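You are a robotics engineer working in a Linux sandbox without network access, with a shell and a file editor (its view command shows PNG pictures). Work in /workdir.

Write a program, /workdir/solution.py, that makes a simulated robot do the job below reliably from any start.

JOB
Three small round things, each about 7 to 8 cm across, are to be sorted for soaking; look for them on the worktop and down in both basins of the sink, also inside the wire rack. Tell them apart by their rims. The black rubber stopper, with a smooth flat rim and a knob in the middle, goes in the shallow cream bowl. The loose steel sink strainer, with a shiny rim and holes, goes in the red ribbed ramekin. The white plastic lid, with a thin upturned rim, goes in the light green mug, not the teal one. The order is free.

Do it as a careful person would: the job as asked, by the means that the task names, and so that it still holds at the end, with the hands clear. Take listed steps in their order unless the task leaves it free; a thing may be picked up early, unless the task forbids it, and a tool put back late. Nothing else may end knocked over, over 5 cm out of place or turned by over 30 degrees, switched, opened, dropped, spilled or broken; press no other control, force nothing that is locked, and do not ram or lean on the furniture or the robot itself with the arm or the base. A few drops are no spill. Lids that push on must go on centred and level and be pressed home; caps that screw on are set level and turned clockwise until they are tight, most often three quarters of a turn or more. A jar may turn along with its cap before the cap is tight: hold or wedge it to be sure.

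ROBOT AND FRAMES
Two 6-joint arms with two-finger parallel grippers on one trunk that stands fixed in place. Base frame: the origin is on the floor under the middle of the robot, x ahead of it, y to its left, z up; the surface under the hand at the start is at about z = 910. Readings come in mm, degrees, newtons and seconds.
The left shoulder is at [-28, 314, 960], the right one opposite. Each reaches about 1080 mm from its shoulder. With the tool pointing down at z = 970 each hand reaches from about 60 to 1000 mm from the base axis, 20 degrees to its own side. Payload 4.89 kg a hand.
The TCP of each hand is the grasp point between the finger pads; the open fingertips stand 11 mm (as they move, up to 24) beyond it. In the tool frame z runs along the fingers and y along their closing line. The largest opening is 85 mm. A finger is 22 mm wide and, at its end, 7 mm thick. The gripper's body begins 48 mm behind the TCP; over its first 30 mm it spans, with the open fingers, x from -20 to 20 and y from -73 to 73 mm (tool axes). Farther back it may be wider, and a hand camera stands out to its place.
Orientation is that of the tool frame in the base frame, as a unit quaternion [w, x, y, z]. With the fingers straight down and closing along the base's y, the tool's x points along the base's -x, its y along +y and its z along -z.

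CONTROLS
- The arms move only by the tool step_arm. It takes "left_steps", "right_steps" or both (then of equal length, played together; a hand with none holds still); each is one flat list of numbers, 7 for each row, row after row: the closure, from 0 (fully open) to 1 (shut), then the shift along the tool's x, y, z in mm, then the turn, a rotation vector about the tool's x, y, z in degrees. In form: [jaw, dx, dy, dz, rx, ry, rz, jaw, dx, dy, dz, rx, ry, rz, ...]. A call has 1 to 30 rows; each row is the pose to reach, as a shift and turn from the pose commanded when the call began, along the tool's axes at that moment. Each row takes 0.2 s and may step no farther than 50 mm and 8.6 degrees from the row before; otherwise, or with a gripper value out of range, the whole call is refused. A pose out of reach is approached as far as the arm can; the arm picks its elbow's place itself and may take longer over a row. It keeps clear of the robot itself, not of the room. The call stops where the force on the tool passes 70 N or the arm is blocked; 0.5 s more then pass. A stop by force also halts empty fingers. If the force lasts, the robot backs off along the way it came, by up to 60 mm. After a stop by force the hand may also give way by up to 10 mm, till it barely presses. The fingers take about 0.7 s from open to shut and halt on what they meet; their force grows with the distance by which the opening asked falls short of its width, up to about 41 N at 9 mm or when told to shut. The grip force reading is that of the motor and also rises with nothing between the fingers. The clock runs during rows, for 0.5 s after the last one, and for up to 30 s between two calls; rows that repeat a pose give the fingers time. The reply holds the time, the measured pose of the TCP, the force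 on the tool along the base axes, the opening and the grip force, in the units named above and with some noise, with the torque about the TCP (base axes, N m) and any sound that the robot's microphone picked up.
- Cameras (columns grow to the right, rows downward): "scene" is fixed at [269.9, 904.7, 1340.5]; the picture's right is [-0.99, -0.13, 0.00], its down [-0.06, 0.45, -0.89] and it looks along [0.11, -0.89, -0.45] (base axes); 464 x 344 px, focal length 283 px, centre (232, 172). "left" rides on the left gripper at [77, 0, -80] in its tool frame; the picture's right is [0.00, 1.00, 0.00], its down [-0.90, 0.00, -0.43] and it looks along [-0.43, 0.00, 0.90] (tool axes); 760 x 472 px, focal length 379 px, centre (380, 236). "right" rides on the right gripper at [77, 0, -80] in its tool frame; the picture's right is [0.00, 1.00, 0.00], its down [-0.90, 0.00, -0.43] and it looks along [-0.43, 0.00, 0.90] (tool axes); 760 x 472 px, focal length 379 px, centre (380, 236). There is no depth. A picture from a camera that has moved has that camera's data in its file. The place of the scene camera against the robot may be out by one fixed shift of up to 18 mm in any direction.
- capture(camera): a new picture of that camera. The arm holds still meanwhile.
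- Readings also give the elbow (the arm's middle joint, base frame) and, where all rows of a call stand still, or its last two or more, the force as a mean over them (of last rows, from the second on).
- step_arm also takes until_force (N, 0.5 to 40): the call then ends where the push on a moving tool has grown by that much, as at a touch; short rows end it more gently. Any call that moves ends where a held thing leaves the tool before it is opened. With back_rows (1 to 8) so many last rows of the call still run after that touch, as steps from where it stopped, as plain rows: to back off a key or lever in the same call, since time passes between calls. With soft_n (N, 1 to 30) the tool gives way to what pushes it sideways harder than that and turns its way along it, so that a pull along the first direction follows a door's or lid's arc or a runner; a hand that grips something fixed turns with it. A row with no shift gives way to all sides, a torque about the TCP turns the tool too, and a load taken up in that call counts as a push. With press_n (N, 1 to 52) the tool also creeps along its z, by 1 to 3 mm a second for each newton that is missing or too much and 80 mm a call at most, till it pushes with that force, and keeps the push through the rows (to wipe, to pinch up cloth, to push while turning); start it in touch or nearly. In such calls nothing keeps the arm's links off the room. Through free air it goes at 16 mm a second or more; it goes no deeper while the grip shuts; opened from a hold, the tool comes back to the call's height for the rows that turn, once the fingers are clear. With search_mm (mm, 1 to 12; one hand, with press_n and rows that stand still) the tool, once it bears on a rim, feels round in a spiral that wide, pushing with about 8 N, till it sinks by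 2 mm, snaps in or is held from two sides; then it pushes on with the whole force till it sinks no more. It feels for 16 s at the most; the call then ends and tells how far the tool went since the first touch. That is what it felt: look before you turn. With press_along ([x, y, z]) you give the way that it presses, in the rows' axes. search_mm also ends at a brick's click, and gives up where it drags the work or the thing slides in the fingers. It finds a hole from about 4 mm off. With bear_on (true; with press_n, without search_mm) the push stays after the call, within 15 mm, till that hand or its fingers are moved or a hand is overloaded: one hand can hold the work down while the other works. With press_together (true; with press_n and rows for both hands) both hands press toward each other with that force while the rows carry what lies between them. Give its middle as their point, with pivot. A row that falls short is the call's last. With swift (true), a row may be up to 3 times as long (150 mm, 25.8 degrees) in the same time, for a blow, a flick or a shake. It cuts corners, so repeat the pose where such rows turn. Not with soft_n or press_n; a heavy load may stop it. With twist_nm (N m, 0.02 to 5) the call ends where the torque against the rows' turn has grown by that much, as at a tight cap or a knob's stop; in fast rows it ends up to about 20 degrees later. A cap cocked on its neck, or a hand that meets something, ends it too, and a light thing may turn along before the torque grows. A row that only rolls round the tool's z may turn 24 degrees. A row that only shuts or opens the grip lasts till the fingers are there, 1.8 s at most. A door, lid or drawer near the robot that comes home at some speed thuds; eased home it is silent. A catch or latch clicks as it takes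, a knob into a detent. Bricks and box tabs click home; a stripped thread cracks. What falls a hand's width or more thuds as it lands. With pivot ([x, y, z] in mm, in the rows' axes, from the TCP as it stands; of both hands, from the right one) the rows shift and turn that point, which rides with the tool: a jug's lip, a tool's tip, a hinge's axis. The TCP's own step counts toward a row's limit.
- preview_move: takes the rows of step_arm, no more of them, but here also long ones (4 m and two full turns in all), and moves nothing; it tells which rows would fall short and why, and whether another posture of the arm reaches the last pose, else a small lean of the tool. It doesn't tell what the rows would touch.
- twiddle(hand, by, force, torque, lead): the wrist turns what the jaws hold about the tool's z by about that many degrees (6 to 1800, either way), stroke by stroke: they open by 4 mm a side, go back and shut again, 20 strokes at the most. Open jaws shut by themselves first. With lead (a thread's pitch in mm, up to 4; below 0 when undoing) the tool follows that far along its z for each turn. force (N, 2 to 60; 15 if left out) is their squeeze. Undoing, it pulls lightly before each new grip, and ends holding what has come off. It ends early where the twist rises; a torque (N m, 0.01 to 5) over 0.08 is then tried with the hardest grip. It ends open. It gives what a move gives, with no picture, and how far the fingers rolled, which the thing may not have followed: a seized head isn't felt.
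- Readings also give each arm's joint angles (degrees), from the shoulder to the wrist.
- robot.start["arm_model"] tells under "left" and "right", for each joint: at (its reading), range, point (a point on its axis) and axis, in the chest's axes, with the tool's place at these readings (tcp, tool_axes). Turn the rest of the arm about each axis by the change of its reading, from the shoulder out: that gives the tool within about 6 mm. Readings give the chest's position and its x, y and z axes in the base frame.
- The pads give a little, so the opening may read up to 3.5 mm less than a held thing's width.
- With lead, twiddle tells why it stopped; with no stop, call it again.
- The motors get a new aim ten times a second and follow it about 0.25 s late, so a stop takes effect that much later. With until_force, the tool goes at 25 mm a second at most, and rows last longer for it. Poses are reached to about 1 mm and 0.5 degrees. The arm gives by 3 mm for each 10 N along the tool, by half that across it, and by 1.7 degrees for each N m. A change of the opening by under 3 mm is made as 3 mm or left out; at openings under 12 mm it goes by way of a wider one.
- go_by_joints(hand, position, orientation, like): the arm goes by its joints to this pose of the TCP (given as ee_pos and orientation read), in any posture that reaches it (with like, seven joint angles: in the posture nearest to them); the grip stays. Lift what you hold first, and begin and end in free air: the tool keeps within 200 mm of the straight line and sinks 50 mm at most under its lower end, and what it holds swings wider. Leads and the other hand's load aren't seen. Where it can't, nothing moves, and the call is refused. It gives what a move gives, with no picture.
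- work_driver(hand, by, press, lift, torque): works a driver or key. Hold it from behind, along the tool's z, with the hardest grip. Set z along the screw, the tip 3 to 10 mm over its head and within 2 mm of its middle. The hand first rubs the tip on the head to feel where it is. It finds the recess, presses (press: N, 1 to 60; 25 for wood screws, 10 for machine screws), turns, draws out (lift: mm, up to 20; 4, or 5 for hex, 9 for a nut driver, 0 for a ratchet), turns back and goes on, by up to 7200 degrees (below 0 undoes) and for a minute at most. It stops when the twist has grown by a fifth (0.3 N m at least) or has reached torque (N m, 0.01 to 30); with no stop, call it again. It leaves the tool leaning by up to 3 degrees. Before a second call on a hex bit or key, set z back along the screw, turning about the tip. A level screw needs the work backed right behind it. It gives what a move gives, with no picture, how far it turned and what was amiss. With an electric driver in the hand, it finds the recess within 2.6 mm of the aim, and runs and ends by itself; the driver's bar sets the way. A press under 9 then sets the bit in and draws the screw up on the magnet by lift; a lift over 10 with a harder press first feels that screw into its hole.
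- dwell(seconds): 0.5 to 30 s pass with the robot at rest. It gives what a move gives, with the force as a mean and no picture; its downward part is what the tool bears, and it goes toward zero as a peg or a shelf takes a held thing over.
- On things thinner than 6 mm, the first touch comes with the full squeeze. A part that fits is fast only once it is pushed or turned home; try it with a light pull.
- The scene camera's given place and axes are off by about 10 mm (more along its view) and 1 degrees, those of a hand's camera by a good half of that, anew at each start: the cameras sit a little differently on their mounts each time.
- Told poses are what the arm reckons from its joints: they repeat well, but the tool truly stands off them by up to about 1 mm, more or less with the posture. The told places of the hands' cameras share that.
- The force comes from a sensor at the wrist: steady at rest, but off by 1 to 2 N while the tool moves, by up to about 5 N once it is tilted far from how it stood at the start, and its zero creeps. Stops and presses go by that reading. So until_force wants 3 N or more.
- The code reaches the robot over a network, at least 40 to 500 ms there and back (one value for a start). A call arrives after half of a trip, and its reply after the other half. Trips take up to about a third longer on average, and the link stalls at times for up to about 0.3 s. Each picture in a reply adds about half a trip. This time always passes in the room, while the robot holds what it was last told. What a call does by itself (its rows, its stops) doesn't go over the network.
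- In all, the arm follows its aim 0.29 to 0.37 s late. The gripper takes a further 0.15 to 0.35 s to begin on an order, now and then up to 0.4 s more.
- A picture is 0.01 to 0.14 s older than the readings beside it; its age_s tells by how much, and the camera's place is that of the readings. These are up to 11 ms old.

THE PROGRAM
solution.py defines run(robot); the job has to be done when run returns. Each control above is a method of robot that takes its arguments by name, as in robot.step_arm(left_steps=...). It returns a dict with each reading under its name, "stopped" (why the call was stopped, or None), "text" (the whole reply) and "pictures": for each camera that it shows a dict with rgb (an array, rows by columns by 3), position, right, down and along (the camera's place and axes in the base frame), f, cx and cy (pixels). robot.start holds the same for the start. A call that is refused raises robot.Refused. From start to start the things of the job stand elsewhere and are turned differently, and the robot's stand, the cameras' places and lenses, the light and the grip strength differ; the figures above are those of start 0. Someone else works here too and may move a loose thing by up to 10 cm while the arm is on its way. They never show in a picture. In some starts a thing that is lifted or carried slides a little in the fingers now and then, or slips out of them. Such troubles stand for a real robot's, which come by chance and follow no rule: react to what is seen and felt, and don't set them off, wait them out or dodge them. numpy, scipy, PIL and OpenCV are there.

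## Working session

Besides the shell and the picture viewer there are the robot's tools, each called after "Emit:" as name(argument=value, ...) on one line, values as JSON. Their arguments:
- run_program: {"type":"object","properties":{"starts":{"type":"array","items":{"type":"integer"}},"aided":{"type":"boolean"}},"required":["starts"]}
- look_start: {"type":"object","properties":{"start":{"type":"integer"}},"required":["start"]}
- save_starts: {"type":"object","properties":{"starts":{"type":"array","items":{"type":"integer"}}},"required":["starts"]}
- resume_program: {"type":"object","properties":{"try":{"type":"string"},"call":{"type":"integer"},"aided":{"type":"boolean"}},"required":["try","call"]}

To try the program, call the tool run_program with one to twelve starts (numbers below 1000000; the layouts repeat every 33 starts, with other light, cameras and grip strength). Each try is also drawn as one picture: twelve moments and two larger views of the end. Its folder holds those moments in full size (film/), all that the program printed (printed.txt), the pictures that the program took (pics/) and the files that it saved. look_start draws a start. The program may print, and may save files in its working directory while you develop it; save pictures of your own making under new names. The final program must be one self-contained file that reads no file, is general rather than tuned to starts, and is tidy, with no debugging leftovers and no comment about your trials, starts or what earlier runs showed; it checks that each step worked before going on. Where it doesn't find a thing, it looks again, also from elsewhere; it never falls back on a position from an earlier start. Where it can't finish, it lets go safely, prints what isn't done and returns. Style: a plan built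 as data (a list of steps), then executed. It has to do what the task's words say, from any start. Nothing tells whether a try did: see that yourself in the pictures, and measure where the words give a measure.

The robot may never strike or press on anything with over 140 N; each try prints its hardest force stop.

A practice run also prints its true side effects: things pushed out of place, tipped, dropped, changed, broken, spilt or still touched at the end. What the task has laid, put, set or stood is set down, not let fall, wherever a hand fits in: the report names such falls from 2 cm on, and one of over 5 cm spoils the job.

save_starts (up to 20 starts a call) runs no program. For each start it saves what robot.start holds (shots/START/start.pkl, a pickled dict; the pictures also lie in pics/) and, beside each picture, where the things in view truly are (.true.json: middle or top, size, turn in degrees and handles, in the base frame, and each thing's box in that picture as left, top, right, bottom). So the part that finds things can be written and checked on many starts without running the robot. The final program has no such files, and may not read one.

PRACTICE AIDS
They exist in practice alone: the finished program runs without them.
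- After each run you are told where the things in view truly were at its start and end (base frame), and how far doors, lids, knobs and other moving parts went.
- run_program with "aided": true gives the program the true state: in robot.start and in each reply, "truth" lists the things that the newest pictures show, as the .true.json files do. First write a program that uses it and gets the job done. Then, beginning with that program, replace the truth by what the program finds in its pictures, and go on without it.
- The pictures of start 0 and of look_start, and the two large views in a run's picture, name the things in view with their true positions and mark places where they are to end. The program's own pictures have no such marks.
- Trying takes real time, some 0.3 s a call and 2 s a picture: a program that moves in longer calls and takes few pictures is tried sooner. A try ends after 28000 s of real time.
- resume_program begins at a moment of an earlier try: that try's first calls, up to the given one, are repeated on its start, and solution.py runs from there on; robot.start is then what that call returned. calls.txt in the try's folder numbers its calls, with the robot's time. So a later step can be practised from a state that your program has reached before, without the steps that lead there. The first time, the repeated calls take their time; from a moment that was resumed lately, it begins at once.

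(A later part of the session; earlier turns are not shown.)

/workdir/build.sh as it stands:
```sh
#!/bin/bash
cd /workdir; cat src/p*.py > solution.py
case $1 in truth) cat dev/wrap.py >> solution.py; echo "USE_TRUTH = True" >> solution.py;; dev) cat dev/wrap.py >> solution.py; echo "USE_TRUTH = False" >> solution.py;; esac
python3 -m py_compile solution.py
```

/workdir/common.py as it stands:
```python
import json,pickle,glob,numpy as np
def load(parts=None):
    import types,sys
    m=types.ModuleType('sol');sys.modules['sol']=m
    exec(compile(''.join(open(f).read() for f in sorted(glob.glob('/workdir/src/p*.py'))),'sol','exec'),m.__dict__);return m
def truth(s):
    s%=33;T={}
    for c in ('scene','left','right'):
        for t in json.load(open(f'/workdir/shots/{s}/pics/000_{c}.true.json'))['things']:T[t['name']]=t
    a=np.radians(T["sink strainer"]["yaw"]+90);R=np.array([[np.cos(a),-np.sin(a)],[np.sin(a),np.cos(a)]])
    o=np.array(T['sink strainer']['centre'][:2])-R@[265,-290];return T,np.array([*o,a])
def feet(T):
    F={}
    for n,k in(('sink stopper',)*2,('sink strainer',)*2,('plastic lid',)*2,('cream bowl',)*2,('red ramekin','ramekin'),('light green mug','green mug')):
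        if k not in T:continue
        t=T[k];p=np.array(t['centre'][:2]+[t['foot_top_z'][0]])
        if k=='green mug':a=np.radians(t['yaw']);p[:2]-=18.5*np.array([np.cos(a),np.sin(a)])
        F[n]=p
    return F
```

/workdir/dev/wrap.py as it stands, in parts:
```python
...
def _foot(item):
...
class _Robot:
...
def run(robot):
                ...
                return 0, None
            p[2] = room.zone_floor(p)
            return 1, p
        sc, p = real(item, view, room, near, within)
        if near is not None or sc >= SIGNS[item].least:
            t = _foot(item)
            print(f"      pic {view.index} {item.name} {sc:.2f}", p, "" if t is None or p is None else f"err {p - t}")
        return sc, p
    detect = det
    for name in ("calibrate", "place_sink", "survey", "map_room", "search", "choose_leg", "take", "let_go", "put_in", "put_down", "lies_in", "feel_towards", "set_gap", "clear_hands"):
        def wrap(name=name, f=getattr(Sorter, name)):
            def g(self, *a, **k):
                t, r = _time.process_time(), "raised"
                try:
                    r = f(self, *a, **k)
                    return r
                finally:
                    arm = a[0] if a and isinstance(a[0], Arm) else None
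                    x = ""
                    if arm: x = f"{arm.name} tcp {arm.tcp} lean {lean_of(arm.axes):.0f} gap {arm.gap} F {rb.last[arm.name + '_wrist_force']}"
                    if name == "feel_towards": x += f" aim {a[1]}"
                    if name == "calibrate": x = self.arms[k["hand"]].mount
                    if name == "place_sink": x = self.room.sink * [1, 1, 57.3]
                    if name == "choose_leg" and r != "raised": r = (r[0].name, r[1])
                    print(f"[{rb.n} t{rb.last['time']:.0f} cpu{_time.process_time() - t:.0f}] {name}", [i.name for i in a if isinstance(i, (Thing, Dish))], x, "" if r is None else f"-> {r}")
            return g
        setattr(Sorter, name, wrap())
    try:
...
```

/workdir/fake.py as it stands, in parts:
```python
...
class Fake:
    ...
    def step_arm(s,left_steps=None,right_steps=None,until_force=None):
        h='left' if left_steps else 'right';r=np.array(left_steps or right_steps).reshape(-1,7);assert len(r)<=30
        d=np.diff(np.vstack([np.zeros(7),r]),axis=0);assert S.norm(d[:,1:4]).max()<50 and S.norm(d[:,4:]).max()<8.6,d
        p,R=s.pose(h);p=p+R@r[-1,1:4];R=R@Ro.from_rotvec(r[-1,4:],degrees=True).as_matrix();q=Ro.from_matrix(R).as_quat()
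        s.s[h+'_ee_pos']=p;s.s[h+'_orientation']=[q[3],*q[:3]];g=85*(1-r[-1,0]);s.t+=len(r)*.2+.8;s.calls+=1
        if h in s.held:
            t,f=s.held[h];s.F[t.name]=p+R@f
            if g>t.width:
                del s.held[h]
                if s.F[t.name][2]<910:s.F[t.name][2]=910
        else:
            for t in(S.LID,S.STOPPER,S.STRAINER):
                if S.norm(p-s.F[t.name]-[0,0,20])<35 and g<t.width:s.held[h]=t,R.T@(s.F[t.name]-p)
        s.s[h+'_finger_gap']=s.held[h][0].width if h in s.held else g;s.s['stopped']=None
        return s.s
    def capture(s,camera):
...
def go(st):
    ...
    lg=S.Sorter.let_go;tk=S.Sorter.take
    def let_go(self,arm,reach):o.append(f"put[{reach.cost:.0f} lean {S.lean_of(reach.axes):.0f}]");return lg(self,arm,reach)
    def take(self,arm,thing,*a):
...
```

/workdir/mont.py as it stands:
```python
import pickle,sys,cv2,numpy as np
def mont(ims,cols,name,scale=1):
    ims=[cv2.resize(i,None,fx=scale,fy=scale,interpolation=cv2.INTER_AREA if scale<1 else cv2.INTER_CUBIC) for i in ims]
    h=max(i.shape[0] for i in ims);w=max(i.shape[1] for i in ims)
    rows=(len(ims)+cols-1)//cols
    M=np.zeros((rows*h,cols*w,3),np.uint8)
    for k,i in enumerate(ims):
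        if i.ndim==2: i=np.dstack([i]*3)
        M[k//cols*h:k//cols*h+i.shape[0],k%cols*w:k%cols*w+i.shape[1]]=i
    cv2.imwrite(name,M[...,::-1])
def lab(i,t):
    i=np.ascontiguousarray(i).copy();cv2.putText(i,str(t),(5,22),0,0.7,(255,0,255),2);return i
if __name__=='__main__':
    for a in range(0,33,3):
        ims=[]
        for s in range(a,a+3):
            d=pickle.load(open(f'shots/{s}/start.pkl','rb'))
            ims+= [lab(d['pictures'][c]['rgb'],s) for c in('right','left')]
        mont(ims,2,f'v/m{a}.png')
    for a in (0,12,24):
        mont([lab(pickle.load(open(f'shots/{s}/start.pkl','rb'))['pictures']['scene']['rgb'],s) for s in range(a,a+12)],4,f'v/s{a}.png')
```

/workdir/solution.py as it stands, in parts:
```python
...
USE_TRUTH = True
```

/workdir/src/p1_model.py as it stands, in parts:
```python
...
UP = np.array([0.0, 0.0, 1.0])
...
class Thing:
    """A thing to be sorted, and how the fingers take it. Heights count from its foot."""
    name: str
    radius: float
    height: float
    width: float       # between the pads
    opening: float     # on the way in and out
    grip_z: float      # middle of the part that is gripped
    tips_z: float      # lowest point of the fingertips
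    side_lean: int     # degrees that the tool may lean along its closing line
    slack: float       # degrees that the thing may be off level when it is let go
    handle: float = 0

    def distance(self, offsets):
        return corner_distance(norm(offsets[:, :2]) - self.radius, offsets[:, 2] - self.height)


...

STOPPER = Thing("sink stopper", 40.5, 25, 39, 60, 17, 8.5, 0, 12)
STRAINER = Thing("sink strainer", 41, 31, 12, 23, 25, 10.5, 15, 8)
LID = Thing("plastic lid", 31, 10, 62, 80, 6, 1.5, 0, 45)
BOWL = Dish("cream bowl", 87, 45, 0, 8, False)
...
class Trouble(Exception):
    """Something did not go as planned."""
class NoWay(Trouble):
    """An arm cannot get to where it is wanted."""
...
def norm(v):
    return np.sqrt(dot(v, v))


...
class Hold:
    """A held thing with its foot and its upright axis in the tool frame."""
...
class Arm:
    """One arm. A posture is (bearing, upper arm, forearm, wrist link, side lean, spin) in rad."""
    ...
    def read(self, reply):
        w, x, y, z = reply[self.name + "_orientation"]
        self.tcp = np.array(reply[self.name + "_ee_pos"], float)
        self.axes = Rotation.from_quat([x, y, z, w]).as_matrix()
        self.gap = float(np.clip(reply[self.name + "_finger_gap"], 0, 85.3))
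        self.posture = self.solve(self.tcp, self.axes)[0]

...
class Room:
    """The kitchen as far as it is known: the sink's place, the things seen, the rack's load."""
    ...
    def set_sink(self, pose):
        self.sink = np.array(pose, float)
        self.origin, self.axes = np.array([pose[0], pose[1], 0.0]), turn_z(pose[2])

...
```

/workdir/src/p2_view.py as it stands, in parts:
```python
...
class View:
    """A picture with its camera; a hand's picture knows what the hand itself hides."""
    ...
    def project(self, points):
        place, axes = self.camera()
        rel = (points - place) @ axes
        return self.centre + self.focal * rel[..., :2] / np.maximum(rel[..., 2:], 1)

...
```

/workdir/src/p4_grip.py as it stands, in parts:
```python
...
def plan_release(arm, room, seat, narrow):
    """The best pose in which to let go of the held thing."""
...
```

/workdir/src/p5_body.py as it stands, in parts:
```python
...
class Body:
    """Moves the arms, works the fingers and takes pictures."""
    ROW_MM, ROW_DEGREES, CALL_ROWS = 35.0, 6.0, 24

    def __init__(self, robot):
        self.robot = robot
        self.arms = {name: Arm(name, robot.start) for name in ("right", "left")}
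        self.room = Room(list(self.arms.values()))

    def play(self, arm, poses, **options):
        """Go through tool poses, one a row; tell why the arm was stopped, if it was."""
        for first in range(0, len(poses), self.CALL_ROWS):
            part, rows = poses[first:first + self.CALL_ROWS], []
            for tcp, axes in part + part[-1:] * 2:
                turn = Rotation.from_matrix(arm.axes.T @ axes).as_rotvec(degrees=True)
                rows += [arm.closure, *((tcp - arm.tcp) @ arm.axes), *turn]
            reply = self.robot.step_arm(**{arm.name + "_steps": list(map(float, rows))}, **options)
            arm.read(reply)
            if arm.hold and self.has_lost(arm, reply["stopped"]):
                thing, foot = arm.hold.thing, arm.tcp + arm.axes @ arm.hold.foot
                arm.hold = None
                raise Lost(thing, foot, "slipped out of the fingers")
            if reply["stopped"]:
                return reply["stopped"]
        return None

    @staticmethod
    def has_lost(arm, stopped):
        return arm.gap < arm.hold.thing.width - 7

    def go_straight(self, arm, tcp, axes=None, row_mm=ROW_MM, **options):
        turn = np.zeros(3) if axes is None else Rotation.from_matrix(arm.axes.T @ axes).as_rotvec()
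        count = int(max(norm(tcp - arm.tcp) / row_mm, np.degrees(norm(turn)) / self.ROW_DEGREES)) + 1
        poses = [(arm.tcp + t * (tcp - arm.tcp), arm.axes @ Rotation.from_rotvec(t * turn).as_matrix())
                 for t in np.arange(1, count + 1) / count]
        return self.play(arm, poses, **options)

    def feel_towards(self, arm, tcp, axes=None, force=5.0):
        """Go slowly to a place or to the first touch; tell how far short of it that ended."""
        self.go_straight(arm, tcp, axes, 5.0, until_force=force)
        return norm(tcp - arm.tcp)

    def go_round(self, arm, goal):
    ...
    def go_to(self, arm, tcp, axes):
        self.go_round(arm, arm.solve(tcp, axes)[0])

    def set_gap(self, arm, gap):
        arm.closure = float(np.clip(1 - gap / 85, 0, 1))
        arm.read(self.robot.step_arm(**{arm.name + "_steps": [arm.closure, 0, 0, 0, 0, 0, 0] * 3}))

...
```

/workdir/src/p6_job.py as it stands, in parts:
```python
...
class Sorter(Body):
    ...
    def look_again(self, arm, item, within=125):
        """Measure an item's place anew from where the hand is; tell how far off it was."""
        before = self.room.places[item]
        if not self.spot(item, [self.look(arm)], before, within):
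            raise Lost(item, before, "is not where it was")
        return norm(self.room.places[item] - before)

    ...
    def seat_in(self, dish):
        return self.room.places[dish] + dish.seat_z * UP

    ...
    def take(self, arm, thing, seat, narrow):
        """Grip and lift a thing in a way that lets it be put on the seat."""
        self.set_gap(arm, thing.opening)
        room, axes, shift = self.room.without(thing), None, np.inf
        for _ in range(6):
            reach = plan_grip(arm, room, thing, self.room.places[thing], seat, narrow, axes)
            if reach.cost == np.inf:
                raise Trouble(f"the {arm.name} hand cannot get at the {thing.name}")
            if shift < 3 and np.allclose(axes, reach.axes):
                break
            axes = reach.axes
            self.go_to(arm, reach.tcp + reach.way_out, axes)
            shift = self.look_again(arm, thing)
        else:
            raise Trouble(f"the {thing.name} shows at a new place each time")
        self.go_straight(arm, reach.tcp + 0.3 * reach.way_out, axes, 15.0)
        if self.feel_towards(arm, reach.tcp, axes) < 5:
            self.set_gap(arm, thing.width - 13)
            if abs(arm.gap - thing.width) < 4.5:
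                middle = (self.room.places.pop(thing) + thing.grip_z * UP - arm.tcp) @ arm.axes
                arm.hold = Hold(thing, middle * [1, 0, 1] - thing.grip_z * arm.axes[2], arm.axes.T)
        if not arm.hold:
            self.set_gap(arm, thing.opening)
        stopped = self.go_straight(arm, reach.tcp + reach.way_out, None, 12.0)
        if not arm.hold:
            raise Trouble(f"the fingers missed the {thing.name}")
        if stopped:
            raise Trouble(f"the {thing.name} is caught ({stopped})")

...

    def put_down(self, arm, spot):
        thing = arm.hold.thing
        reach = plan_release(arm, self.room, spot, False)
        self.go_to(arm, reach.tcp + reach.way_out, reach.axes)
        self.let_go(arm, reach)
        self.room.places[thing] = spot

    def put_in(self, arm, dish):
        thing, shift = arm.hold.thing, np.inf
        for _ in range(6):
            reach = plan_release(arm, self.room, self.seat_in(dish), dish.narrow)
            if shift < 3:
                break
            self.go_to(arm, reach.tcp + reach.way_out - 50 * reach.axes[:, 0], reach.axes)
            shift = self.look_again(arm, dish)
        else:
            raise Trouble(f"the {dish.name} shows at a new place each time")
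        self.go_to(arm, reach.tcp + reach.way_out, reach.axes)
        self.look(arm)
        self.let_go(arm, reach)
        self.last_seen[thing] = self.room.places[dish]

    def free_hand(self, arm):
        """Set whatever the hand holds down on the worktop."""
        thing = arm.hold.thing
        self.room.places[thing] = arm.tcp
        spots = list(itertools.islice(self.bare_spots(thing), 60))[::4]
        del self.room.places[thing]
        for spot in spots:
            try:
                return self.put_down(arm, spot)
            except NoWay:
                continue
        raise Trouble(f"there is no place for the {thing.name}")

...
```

Emit:
run_program(starts=[0], aided=true)

```text
start 0: the program ran to its end; ended at 482 s after 172 calls; force stops 0; side effects: none; picture: runs/009_start0/film.png
truly, at the start (base frame, mm): sink stopper middle [512.0, 368.0, 650.0], turned -121.0 degrees; cream bowl middle [662.0, -295.0, 932.0], turned -148.0 degrees; sink strainer middle [637.0, -27.0, 671.0], turned -90.0 degrees; ramekin middle [352.0, -557.0, 933.0], turned -38.0 degrees; plastic lid middle [383.0, -438.0, 915.0], turned -111.0 degrees; green mug middle [623.0, -609.0, 955.0], turned 180.0 degrees
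truly, at the end (base frame, mm): sink stopper middle [598.0, 408.0, 650.0], turned -120.0 degrees; cream bowl middle [662.0, -295.0, 932.0], turned -148.0 degrees; sink strainer middle [352.0, -557.0, 951.0], turned -167.0 degrees; ramekin middle [352.0, -557.0, 933.0], turned -38.0 degrees; green mug middle [623.0, -609.0, 955.0], turned 180.0 degrees
truly, parts that move: tap lever turns from 0 (shut) to 30 (open) degrees: -0 at the start, -0 to -0 on the way, -0 at the end; temperature collar turns from 0 (shut) to 90 (open) degrees: -0 at the start, -0 to -0 on the way, -0 at the end; tap spout turns from 0 (shut) to 60 (open) degrees: 0 at the start, 0 to 0 on the way, 0 at the end; grinding plate turns from 0 (shut) to 360 (open) degrees: 0 at the start, 0 to 0 on the way, 0 at the end
.0] -> raised
the fingers missed the sink stopper
sort: the sink stopper would not go in
[136 t372 cpu5] choose_leg ['sink strainer', 'red ramekin']  -> ('left', array([ 398.8, -273.4,  910. ]))
[137 t379 cpu0] set_gap [] left tcp [578.7 388.1 809.1] lean 10 gap 22.7 F [-0.5, 0.4, 0.1] 
[141 t394 cpu0] feel_towards [] left tcp [638.1 -23.9 694. ] lean 15 gap 22.7 F [0.2, 0.4, 0.8] aim [638.9 -23.7 694.1] -> 0.8084047775274612
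[142 t396 cpu0] set_gap [] left tcp [638.1 -23.8 694.1] lean 15 gap 11.9 F [0.4, 0.9, 1.3] 
[143 t400 cpu3] take ['sink strainer'] left tcp [657.3   7.6 829.4] lean 15 gap 11.9 F [0.3, 0.5, -0.2] 
[146 t410 cpu0] feel_towards [] left tcp [ 401.7 -271.   947.1] lean 15 gap 11.5 F [-0.2, 1.0, 1.2] aim [ 401.6 -270.9  941. ] -> 6.120688039262742
[147 t412 cpu0] set_gap [] left tcp [ 401.7 -271.   947.2] lean 15 gap 23.8 F [0.2, 1.0, 0.6] 
[148 t414 cpu0] let_go [] left tcp [ 401.6 -271.  1039.1] lean 15 gap 23.0 F [0.1, 0.6, 0.2] 
[148 t414 cpu0] put_down [] left tcp [ 401.6 -271.  1039.1] lean 15 gap 23.0 F [0.1, 0.6, 0.2] 
[148 t414 cpu2] choose_leg ['sink strainer', 'red ramekin']  -> ('right', None)
[151 t430 cpu0] set_gap [] right tcp [ 315.5 -457.8 1318.9] lean 0 gap 22.7 F [-0.3, -0.3, -0.4] 
[155 t445 cpu0] feel_towards [] right tcp [ 399.1 -273.3  944.9] lean 0 gap 22.7 F [-0.7, 0.5, 0.3] aim [ 399. -273.  945.] -> 0.33134230343928434
[156 t447 cpu0] set_gap [] right tcp [ 399.2 -273.3  945.2] lean 0 gap 11.9 F [-0.6, 0.2, 0.8] 
[157 t450 cpu5] take ['sink strainer'] right tcp [ 398.2 -272.6 1034.6] lean 0 gap 11.9 F [-0.7, 0.6, -0.3] 
      in hand off [-0.1 -0.8  0.2] tilt 0 model 0.4
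      in hand off [ 0.3  0.3 -0.1] tilt 1 model 0.7
[163 t462 cpu0] feel_towards [] right tcp [ 352.2 -557.3  970.3] lean 0 gap 11.9 F [-0.2, 0.2, 0.7] aim [ 352.1 -557.   961.2] -> 9.102694830351458
[164 t464 cpu0] set_gap [] right tcp [ 352.2 -557.4  970.3] lean 0 gap 23.0 F [-0.7, 0.3, 0.0] 
[165 t467 cpu0] let_go [] right tcp [ 351.8 -556.7 1058.8] lean 0 gap 23.0 F [-1.0, 0.3, -0.2] 
[165 t467 cpu0] put_in ['red ramekin'] right tcp [ 351.8 -556.7 1058.8] lean 0 gap 23.0 F [-1.0, 0.3, -0.2] 
[167 t469 cpu0] lies_in ['sink strainer', 'red ramekin']  -> True
[169 t473 cpu0] lies_in ['plastic lid', 'light green mug']  -> True
[171 t478 cpu0] lies_in ['sink strainer', 'red ramekin']  -> True
[172 t482 cpu0] clear_hands []  
the plastic lid is in the light green mug
the sink stopper is NOT in the cream bowl
the sink strainer is in the red ramekin
```

```bash
cd /workdir; head -75 runs/009_start0/printed.txt | cut -c1-220; cat > lg.py <<'EOF'
from common import *
import cv2
from mont import *
def loadlog(run,S):
    D=pickle.load(open(glob.glob(f'/workdir/runs/{run}*/log.pkl')[0],'rb'))
    A={h:S.Arm(h,D['start']) for h in('left','right')};room=S.Room(list(A.values()));room.set_sink(D['sink']);room.margin=30
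    if D['rack'] is not None:room.rack_load=D['rack'].astype(np.float32)
    IT={i.name:i for i in S.SIGNS};V=[]
    for i,e in enumerate(D['log']):
        a=A[e['hand']];a.mount=D['mount'][e['hand']];a.tcp,a.axes,a.gap=e['tcp'],e['axes'],e['gap']
        a.hold=e['hold'] and S.Hold(IT[e['hold'][0]],*e['hold'][1:])
        v=S.View(dict(e['pic'],rgb=cv2.imdecode(e['pic']['rgb'],1)),a);v.e=e;v.index=i;v.T={t['name']:t for t in e['truth'] or []};v.F=feet(v.T);V.append(v)
    return V,room,A,D
if __name__=='__main__':
    import sys
    S=load();V,room,A,D=loadlog(sys.argv[1],S)
    idx=eval('np.r_['+sys.argv[2]+']') if len(sys.argv)>2 else range(len(V))
    idx=[i for i in idx if i<len(V)]
    n=len(idx);cols=6 if n>20 else 4 if n>6 else 3 if n>4 else 2
    mont([lab(V[i].rgb,f"{i} {[s for s in V[i].e['stack'] if s not in('look_at','g','take_views','<genexpr>','spot','look_again')][0]}") for i in idx],cols,'v/a.png',min(1,1750/760/cols))
EOF
python3 lg.py 009
```

```text
[9 t26 cpu5] calibrate [] [-2.3 -2.8 -3.4  0.3 -0.6 -0. ] 
[9 t26 cpu0] place_sink [] [375.3 264.1   0.2] 
[19 t59 cpu4] calibrate [] [-0.5 -6.3 -7.   0.8 -0.5 -0.1] 
[32 t96 cpu1] survey []  
[32 t96 cpu1] place_sink [] [373.  266.7  -0.2] 
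[32 t96 cpu2] map_room []  
[32 t96 cpu0] choose_leg ['plastic lid', 'light green mug']  -> ('right', None)
[34 t107 cpu0] set_gap [] right tcp [ 304.9 -503.9 1317.1] lean 0 gap 80.3 F [-0.8, 0.1, -0.1] 
[38 t116 cpu0] feel_towards [] right tcp [ 383.2 -438.3  930. ] lean 0 gap 80.3 F [-0.4, 0.2, -0.1] aim [ 383.  -438.   930.1] -> 0.37387530552286524
[39 t118 cpu0] set_gap [] right tcp [ 383.1 -438.3  930. ] lean 0 gap 61.6 F [-0.7, 0.2, -0.1] 
[40 t122 cpu1] take ['plastic lid'] right tcp [ 382.7 -437.7 1020. ] lean 0 gap 61.6 F [-0.6, 0.1, -0.5] 
      in hand off [-0.3 -0.5  0.2] tilt 0 model 0.0
      in hand off [-0.7 -0.3 -0.6] tilt 0 model 0.0
   call 45 STOPPED stopped in row 6 (right hand): the held thing left the tool; the commanded pose is now the measured one 85.3 49.3
[45 t131 cpu0] let_go [] right tcp [ 642.5 -609.6 1047.6] lean 0 gap 49.3 F [-0.4, -0.3, 0.1] -> raised
[45 t131 cpu0] put_in ['light green mug'] right tcp [ 642.5 -609.6 1047.6] lean 0 gap 49.3 F [-0.4, -0.3, 0.1] -> raised
the plastic lid slipped out of the fingers
[47 t133 cpu0] lies_in ['plastic lid', 'light green mug']  -> True
[47 t133 cpu1] choose_leg ['sink stopper', 'cream bowl']  -> ('right', None)
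[48 t136 cpu0] set_gap [] right tcp [ 679.4 -646.5 1172. ] lean 16 gap 60.5 F [0.0, -0.1, 0.7] 
[53 t156 cpu0] feel_towards [] right tcp [511.7 367.7 668.9] lean 0 gap 60.1 F [-0.5, 0.0, 0.2] aim [512.  368.  669.3] -> 0.5858580580839174
[54 t158 cpu0] set_gap [] right tcp [511.9 367.8 670.3] lean 0 gap 29.9 F [-0.3, 0.3, 3.5] 
[55 t160 cpu0] set_gap [] right tcp [511.5 367.9 669.5] lean 0 gap 60.1 F [-0.2, 0.6, 0.5] 
[56 t164 cpu3] take ['sink stopper'] right tcp [512.4 368.3 809. ] lean 0 gap 60.1 F [-0.5, 0.0, 0.0] -> raised
the fingers missed the sink stopper
[56 t164 cpu1] choose_leg ['sink stopper', 'cream bowl']  -> ('right', None)
[57 t166 cpu0] set_gap [] right tcp [512.4 368.3 809. ] lean 0 gap 60.1 F [-0.4, 0.0, 0.1] 
[61 t175 cpu0] feel_towards [] right tcp [511.8 367.8 669.3] lean 0 gap 60.1 F [-0.2, 0.0, 0.3] aim [512.  368.  669.3] -> 0.28287123496824557
[62 t177 cpu0] set_gap [] right tcp [511.9 367.7 670.4] lean 0 gap 29.9 F [-0.1, -0.4, 3.0] 
[63 t179 cpu0] set_gap [] right tcp [512.2 367.6 669.5] lean 0 gap 60.1 F [-0.6, 0.1, 0.4] 
[64 t183 cpu0] take ['sink stopper'] right tcp [511.4 368.  809.4] lean 0 gap 60.1 F [-0.6, 0.0, -0.2] -> raised
the fingers missed the sink stopper
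[64 t183 cpu1] choose_leg ['sink stopper', 'cream bowl']  -> ('right', None)
[65 t185 cpu0] set_gap [] right tcp [511.4 368.  809.4] lean 0 gap 60.1 F [-0.9, 0.0, -0.3] 
[69 t194 cpu0] feel_towards [] right tcp [511.7 367.3 669. ] lean 0 gap 60.1 F [-0.4, -0.1, 0.7] aim [512.  367.  669.3] -> 0.5219447116884135
[70 t196 cpu0] set_gap [] right tcp [511.7 367.3 669. ] lean 0 gap 25.9 F [-0.8, 0.3, 0.4] 
[71 t198 cpu0] set_gap [] right tcp [511.7 367.3 669.1] lean 0 gap 60.1 F [-0.6, 0.1, 0.3] 
[72 t202 cpu0] take ['sink stopper'] right tcp [511.6 366.9 809.1] lean 0 gap 60.1 F [-0.6, -0.2, -0.2] -> raised
the fingers missed the sink stopper
[72 t202 cpu1] choose_leg ['sink stopper', 'cream bowl']  -> ('right', None)
[73 t204 cpu0] set_gap [] right tcp [511.6 366.9 809.1] lean 0 gap 60.1 F [-0.6, 0.1, 0.1] 
[80 t222 cpu0] feel_towards [] right tcp [586.4 405.  671.8] lean 25 gap 60.1 F [-0.3, 0.7, 1.8] aim [586.6 405.1 671.8] -> 0.22902442454877667
[81 t224 cpu0] set_gap [] right tcp [585.8 405.8 672.5] lean 25 gap 29.9 F [-1.7, 2.1, 5.3] 
[82 t226 cpu0] set_gap [] right tcp [586.3 405.1 671.5] lean 25 gap 60.1 F [0.3, 0.9, 2.1] 
[83 t230 cpu1] take ['sink stopper'] right tcp [557.  354.  798.3] lean 25 gap 60.1 F [0.2, 0.6, 1.4] -> raised
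the fingers missed the sink stopper
[83 t230 cpu1] choose_leg ['sink stopper', 'cream bowl']  -> ('left', None)
[86 t245 cpu0] set_gap [] left tcp [ 305.5  503.1 1318.8] lean 0 gap 60.5 F [0.1, 1.0, 0.2] 
[93 t262 cpu0] feel_towards [] left tcp [596.5 412.4 671.2] lean 10 gap 60.5 F [-0.1, 0.8, 0.6] aim [596.  411.8 670.9] -> 0.8502593955078268
[94 t264 cpu0] set_gap [] left tcp [596.3 411.3 672.1] lean 10 gap 29.9 F [-0.8, 1.2, 3.5] 
[95 t266 cpu0] set_gap [] left tcp [596.4 411.3 671. ] lean 10 gap 60.1 F [-0.1, 1.0, 0.9] 
[96 t270 cpu0] take ['sink stopper'] left tcp [595.7 436.6 808.7] lean 10 gap 60.1 F [0.5, 0.2, 0.1] -> raised
the fingers missed the sink stopper
[96 t270 cpu1] choose_leg ['sink stopper', 'cream bowl']  -> ('left', None)
[97 t273 cpu0] set_gap [] left tcp [595.7 436.6 808.6] lean 10 gap 60.1 F [0.3, 0.4, 0.0] 
[101 t282 cpu0] feel_towards [] left tcp [596.6 412.2 671.3] lean 10 gap 60.1 F [0.1, 0.6, 0.6] aim [596.3 411.7 670.9] -> 0.7344341977177539
[102 t284 cpu0] set_gap [] left tcp [596.5 412.3 671.8] lean 10 gap 29.2 F [-0.3, 0.5, 2.6] 
[103 t286 cpu0] set_gap [] left tcp [596.2 412.5 670.9] lean 10 gap 60.8 F [0.4, 0.5, 0.5] 
[104 t290 cpu0] take ['sink stopper'] left tcp [590.  433.8 808.9] lean 10 gap 60.8 F [0.2, 0.6, 0.3] -> raised
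the fingers missed the sink stopper
[104 t290 cpu1] choose_leg ['sink stopper', 'cream bowl']  -> ('left', None)
[105 t292 cpu0] set_gap [] left tcp [590.  433.8 808.8] lean 10 gap 60.8 F [-0.1, 0.5, 0.2] 
[109 t305 cpu0] feel_towards [] left tcp [596.3 407.2 670.7] lean 10 gap 60.8 F [0.0, 0.8, 0.5] aim [596.  407.  670.9] -> 0.3707732144586549
[110 t307 cpu0] set_gap [] left tcp [596.2 407.3 671.8] lean 10 gap 29.2 F [-0.3, 0.0, 2.8] 
[111 t309 cpu0] set_gap [] left tcp [596.4 407.3 670.9] lean 10 gap 60.5 F [0.1, 0.8, 0.3] 
[112 t313 cpu0] take ['sink stopper'] left tcp [578.1 390.9 808.4] lean 10 gap 60.5 F [0.3, 0.7, 0.1] -> raised
the fingers missed the sink stopper
[112 t313 cpu1] choose_leg ['sink stopper', 'cream bowl']  -> ('left', None)
[113 t315 cpu0] set_gap [] left tcp [578.2 390.9 808.4] lean 10 gap 60.5 F [0.2, 0.8, 0.2] 
[117 t324 cpu0] feel_towards [] left tcp [596.  407.6 670.9] lean 10 gap 60.5 F [-0.2, 0.8, 0.7] aim [596.  407.  670.9] -> 0.5797198673937535
[118 t327 cpu0] set_gap [] left tcp [596.1 407.3 671.5] lean 10 gap 29.2 F [-0.6, 0.7, 3.3] 
[119 t329 cpu0] set_gap [] left tcp [596.  407.1 670.6] lean 10 gap 60.5 F [0.0, 0.8, 0.5] 
[120 t332 cpu0] take ['sink stopper'] left tcp [578.7 389.4 809. ] lean 10 gap 60.5 F [0.0, 0.9, -0.3] -> raised
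the fingers missed the sink stopper
[120 t332 cpu1] choose_leg ['sink stopper', 'cream bowl']  -> ('left', None)
```

View /workdir/v/a.png

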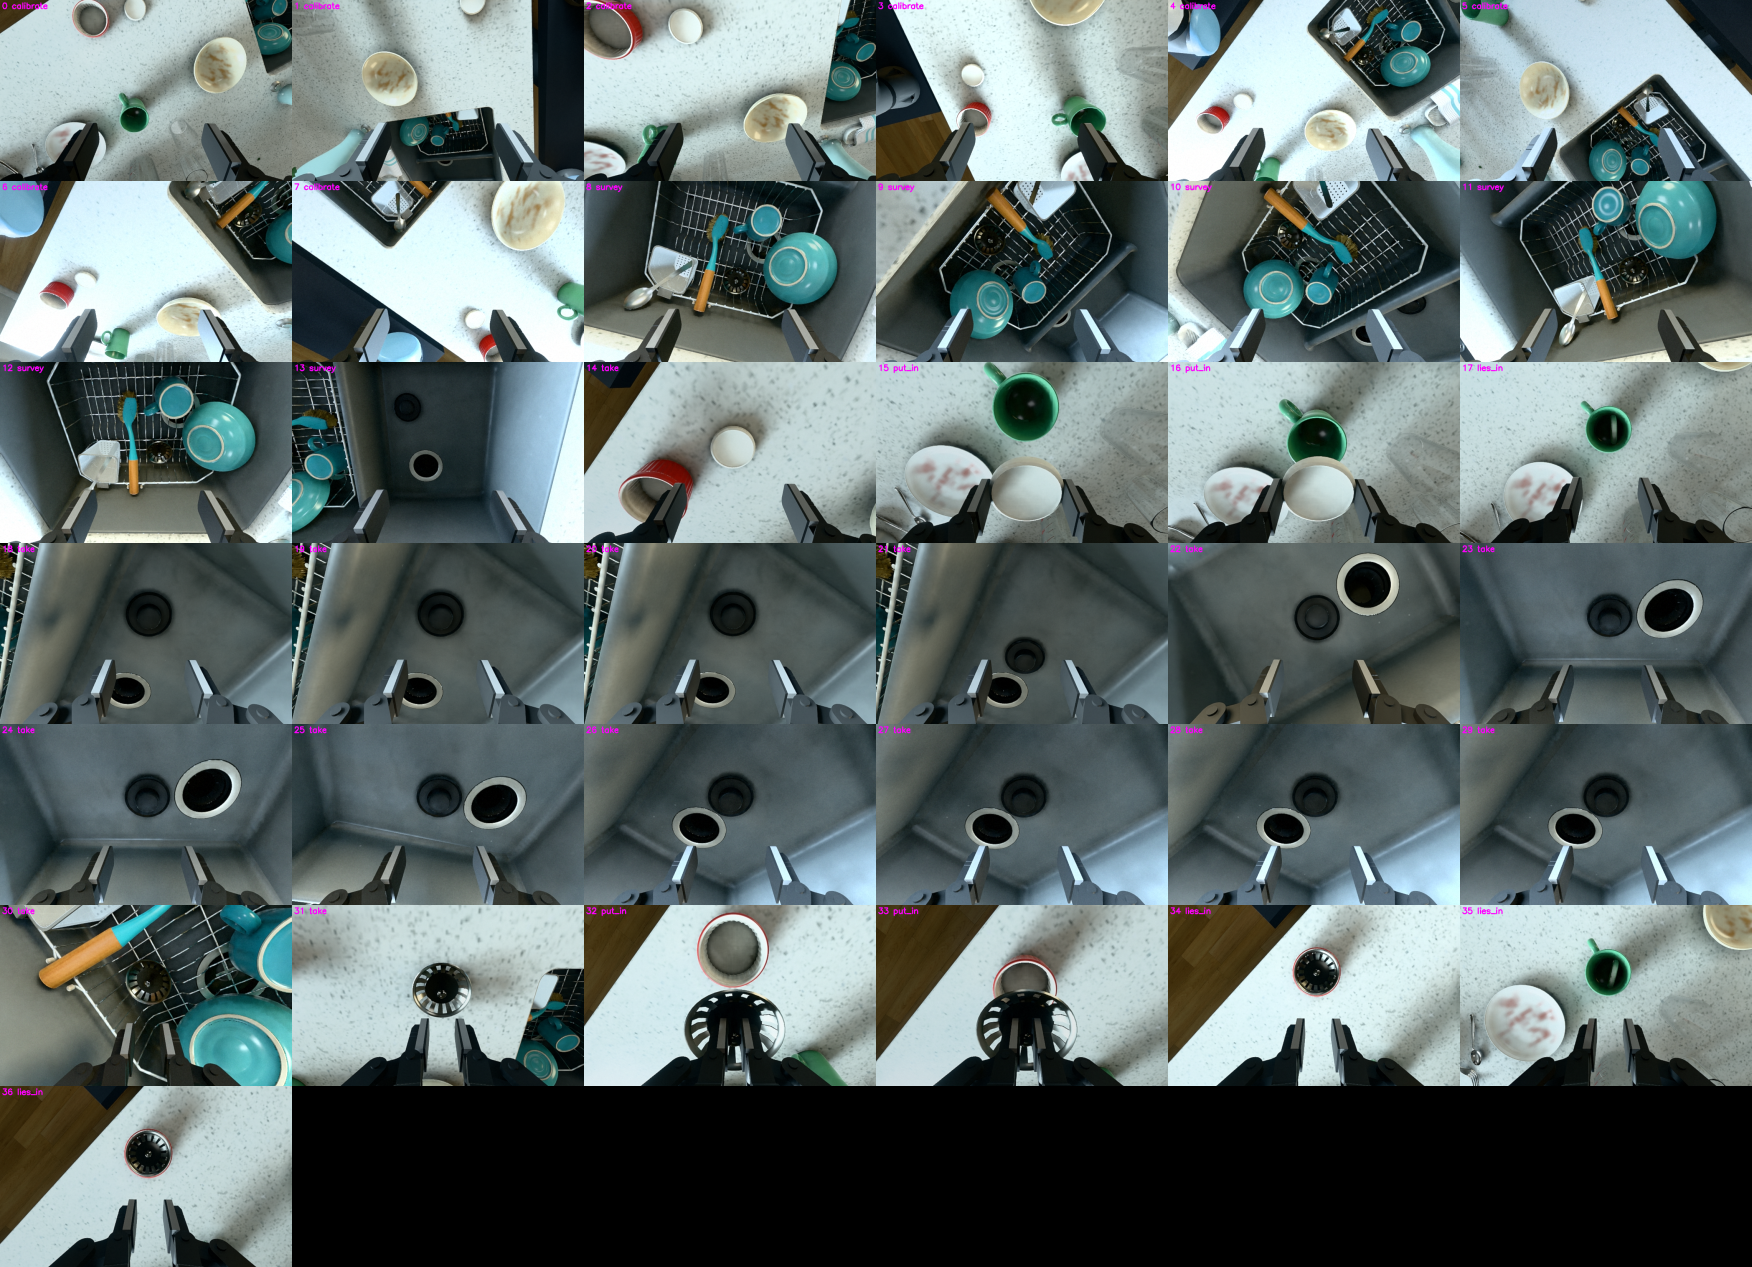

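```bash
cd /workdir && python3 - <<'EOF'
from lg import *
S=load();V,room,A,D=loadlog('009',S)
def crop(i,p,r=80,g=1):
    u,v=V[i].project(np.array(p,float)).astype(int);im=np.pad(V[i].rgb,((r,r),(r,r),(0,0)))[v:v+2*r,u:u+2*r]
    return lab(cv2.resize((255*(im/255.)**(1/g)).astype(np.uint8),(420,420),interpolation=cv2.INTER_CUBIC),i)
mont([crop(18,[512,368,650],g=2),crop(21,[596,412,650],g=2),crop(22,[596,412,650],g=2),crop(23,[596,412,650],g=2),crop(15,[641,-609,1000],110,1.5),crop(17,[641,-609,1000],g=1.5),crop(35,[641,-609,1000],g=1.5),crop(30,[637,-27,670],g=1.5),crop(8,[637,-27,670],60,g=1.5),crop(9,[637,-27,670],60,g=1.5),crop(31,[399,-273,930]),crop(34,[352,-557,950])],4,'v/a.png')
for i in(17,18,35):print(V[i].T.keys())
print(V[18].T['sink stopper'])
EOF
```

```text
dict_keys(['sink stopper', 'cream bowl', 'sink strainer', 'ramekin', 'plastic lid', 'green mug', 'measuring jug', 'juice glass', 'side plate', 'tumbler', 'teaspoon'])
dict_keys(['sink stopper', 'cream bowl', 'sink strainer', 'ramekin', 'plastic lid', 'green mug', 'mug', 'wire dish rack', 'dish brush', 'grinding plate', 'sponge tray', 'shallow bowl', 'scrub sponge', 'cutlery cup', 'serving spoon'])
dict_keys(['sink stopper', 'cream bowl', 'sink strainer', 'ramekin', 'plastic lid', 'green mug', 'measuring jug', 'juice glass', 'side plate', 'tumbler'])
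{'name': 'sink stopper', 'centre': [512.0, 368.0, 650.0], 'size': [81.0, 81.0, 25.0], 'yaw': -121.0, 'tilt': 0, 'foot_top_z': [638.0, 663.0]}
```

View /workdir/v/a.png

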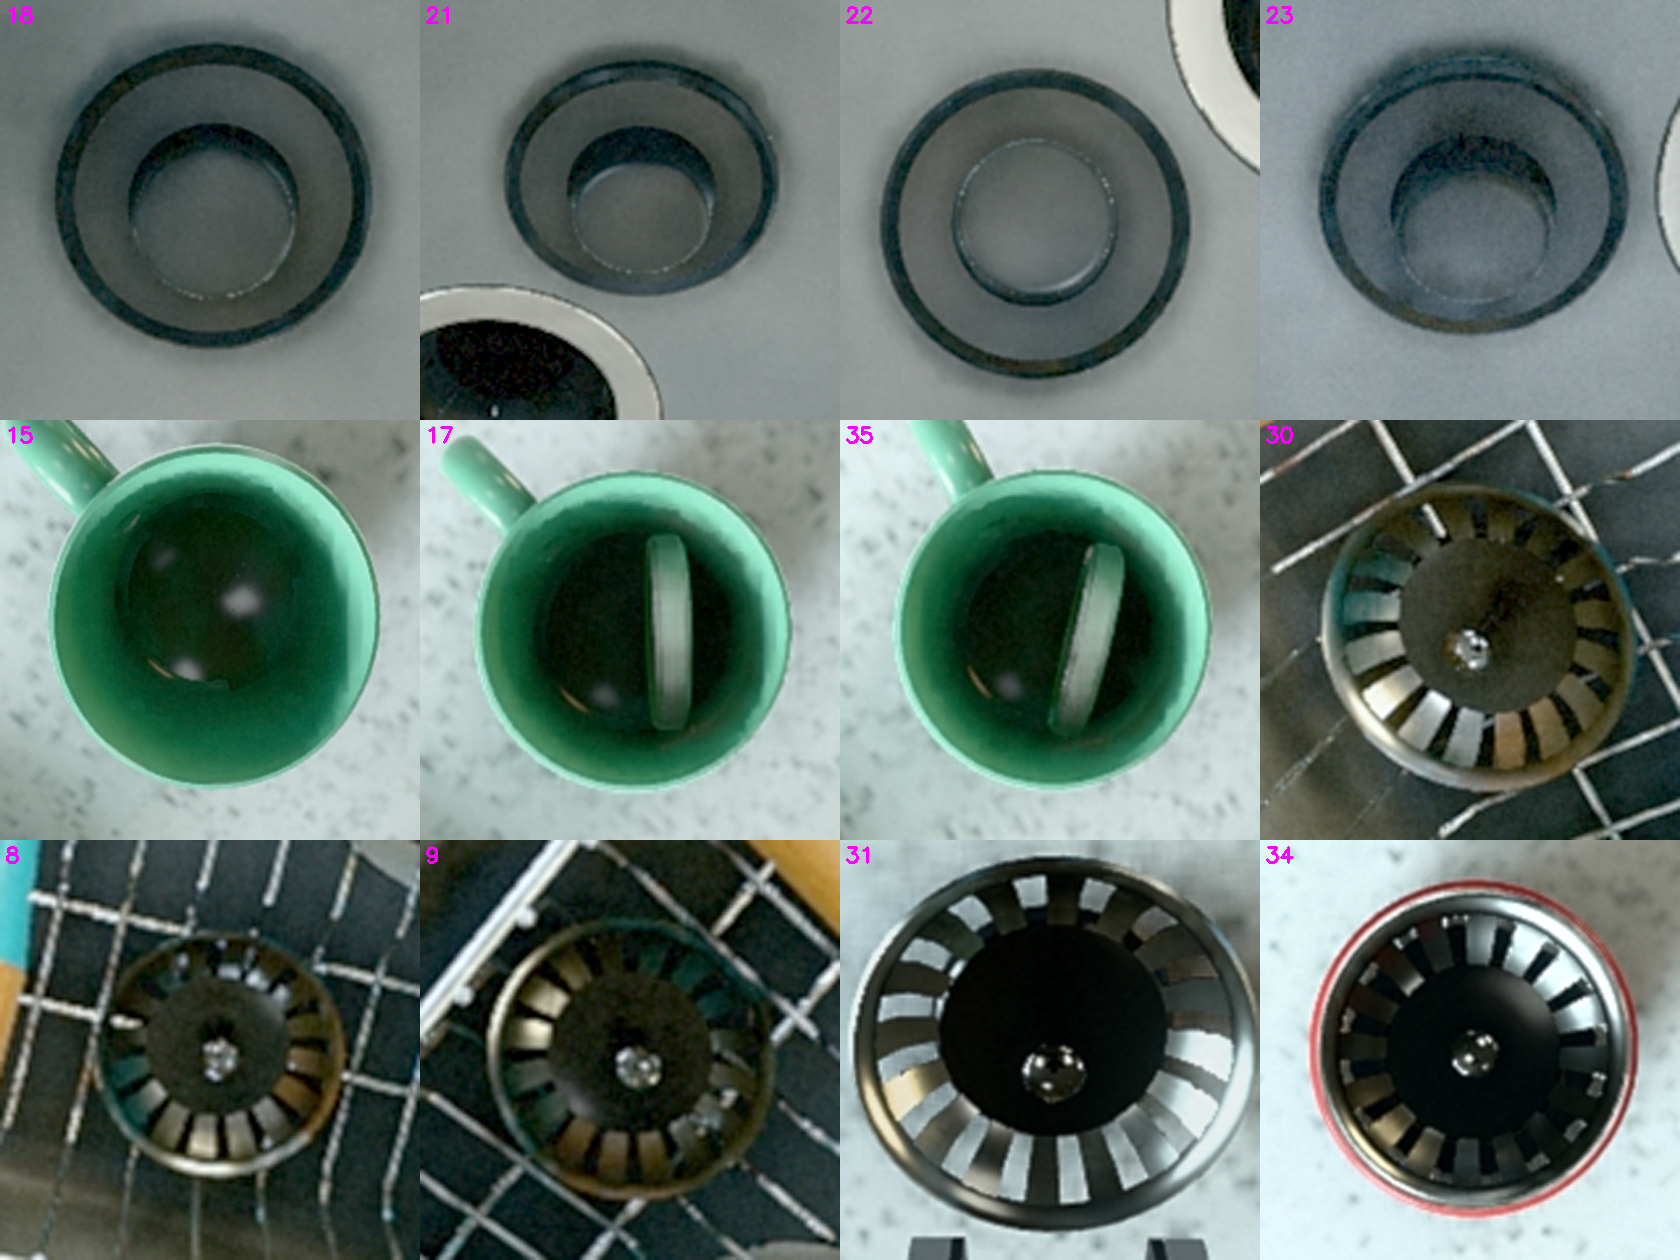

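```bash
cd /workdir && python3 - <<'EOF'
p='/workdir/src/p1_model.py';s=open(p).read()
s=s.replace('''    opening: float     # on the way in and out
''','''    squeeze: float     # the opening that is asked for to hold it
    opening: float     # on the way in and out
''')
s=s.replace('40.5, 25, 39, 60, 17, 8.5, 0, 12','40.5, 25, 30, 18, 60, 17, 10.5, 0, 12').replace('41, 31, 12, 23,','41, 31, 12, 0, 23,').replace('31, 10, 62, 80,','31, 10, 62, 49, 80,')
open(p,'w').write(s)
p='/workdir/src/p5_body.py';s=open(p).read()
s=s.replace('''            if arm.hold and self.has_lost(arm, reply["stopped"]):
''','''            if arm.hold and (arm.gap < arm.hold.thing.squeeze + 3 or "left the tool" in str(reply["stopped"])):
''')
s=s.replace('''    @staticmethod
    def has_lost(arm, stopped):
        return arm.gap < arm.hold.thing.width - 7

''','')
s=s.replace('''tell how far short of it that ended."""
        self.go_straight(arm, tcp, axes, 5.0, until_force=force)
        return norm(tcp - arm.tcp)
''','''True if it touched."""
        return bool(self.go_straight(arm, tcp, axes, 5.0, until_force=force))
''')
s=s.replace("ROW_DEGREES, CALL_ROWS = 35.0, 6.0, 24","ROW_DEGREES, CALL_ROWS = 35.0, 5.5, 28")
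open(p,'w').write(s)
p='/workdir/src/p6_job.py';s=open(p).read()
s=s.replace('''        self.go_straight(arm, reach.tcp + 0.3 * reach.way_out, axes, 15.0)
        if self.feel_towards(arm, reach.tcp, axes) < 5:
            self.set_gap(arm, thing.width - 13)
            if abs(arm.gap - thing.width) < 4.5:
''','''        self.feel_towards(arm, reach.tcp, axes)
        if norm(reach.tcp - arm.tcp) < 5:
            self.set_gap(arm, thing.squeeze)
            if thing.squeeze + 3 < arm.gap < thing.width + 6:
''')
a=s.index("    def let_go(");b=s.index("    def put_down(")
s=s[:a]+'''    def let_go(self, arm, reach, narrow=False):
        """Lower the held thing to the touch and open the fingers, if the touch comes where it should."""
        thing = arm.hold.thing
        touched = self.feel_towards(arm, reach.tcp - 14 * UP, reach.axes, 3.5)
        if touched and arm.tcp[2] < reach.tcp[2] + 8:
            if narrow:
                self.go_straight(arm, np.maximum(arm.tcp + UP, reach.tcp * UP + arm.tcp * (1 - UP)))
            arm.hold = None
            self.set_gap(arm, thing.opening)
        self.go_straight(arm, reach.tcp + reach.way_out, None, 15.0)
        return arm.hold is None

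'''+s[b:]
s=s.replace('''        self.let_go(arm, reach)
        self.room.places[thing] = spot
''','''        if not self.let_go(arm, reach):
            raise NoWay(f"something is in the way of the {thing.name}")
        self.room.places[thing] = spot
''')
a=s.index("    def put_in(");b=s.index("    def free_hand(")
s=s[:a]+'''    def put_in(self, arm, dish):
        """Look at the dish past the held thing until its place is sure, then put the thing in."""
        thing, shift = arm.hold.thing, np.inf
        for _ in range(8):
            reach = plan_release(arm, self.room, self.seat_in(dish), dish.narrow)
            if shift < 3:
                self.go_to(arm, reach.tcp + reach.way_out, reach.axes)
                if self.let_go(arm, reach, dish.narrow):
                    self.last_seen[thing] = self.room.places[dish]
                    return
            self.go_to(arm, reach.tcp + reach.way_out - 40 * reach.axes[:, 0], reach.axes)
            shift = self.look_again(arm, dish)
        raise Trouble(f"the {thing.name} does not settle in the {dish.name}")

'''+s[b:]
open(p,'w').write(s)
p='dev/wrap.py';s=open(p).read()
s=s.replace("    detect = det\n","""    detect = det
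    inside = shows_inside

    def ins(thing, dish, view, room):
        t = _foot(thing) is not None and norm((_foot(thing) - _foot(dish))[:2]) < dish.radius - 10
        if USE_TRUTH:
            return t
        r = inside(thing, dish, view, room)
        print("      inside", thing.name, r, "truth", t)
        return r
    shows_inside = ins
""")
open(p,'w').write(s)
p='fake.py';s=open(p).read()
s=s.replace("s.s['stopped']=None","s.s['stopped']=None\n        if until_force==3.5:s.s['stopped']='touch';s.s[h+'_ee_pos']=p+[0,0,14];s.F[s.held[h][0].name]+=[0,0,14]").replace("def let_go(self,arm,reach)","def let_go(self,arm,reach,*a)").replace("lg(self,arm,reach)","lg(self,arm,reach,*a)")
open(p,'w').write(s)
EOF
./build.sh truth; OMP_NUM_THREADS=1 python3 fake.py 1
```

```text
1 cpu 12 sim 252 calls 65 pics 26 | lid r lean 0 put[1 lean 0] | stopper l lean 0 put[1 lean 0] | strainer l lean 0 put[4 lean 0]
```

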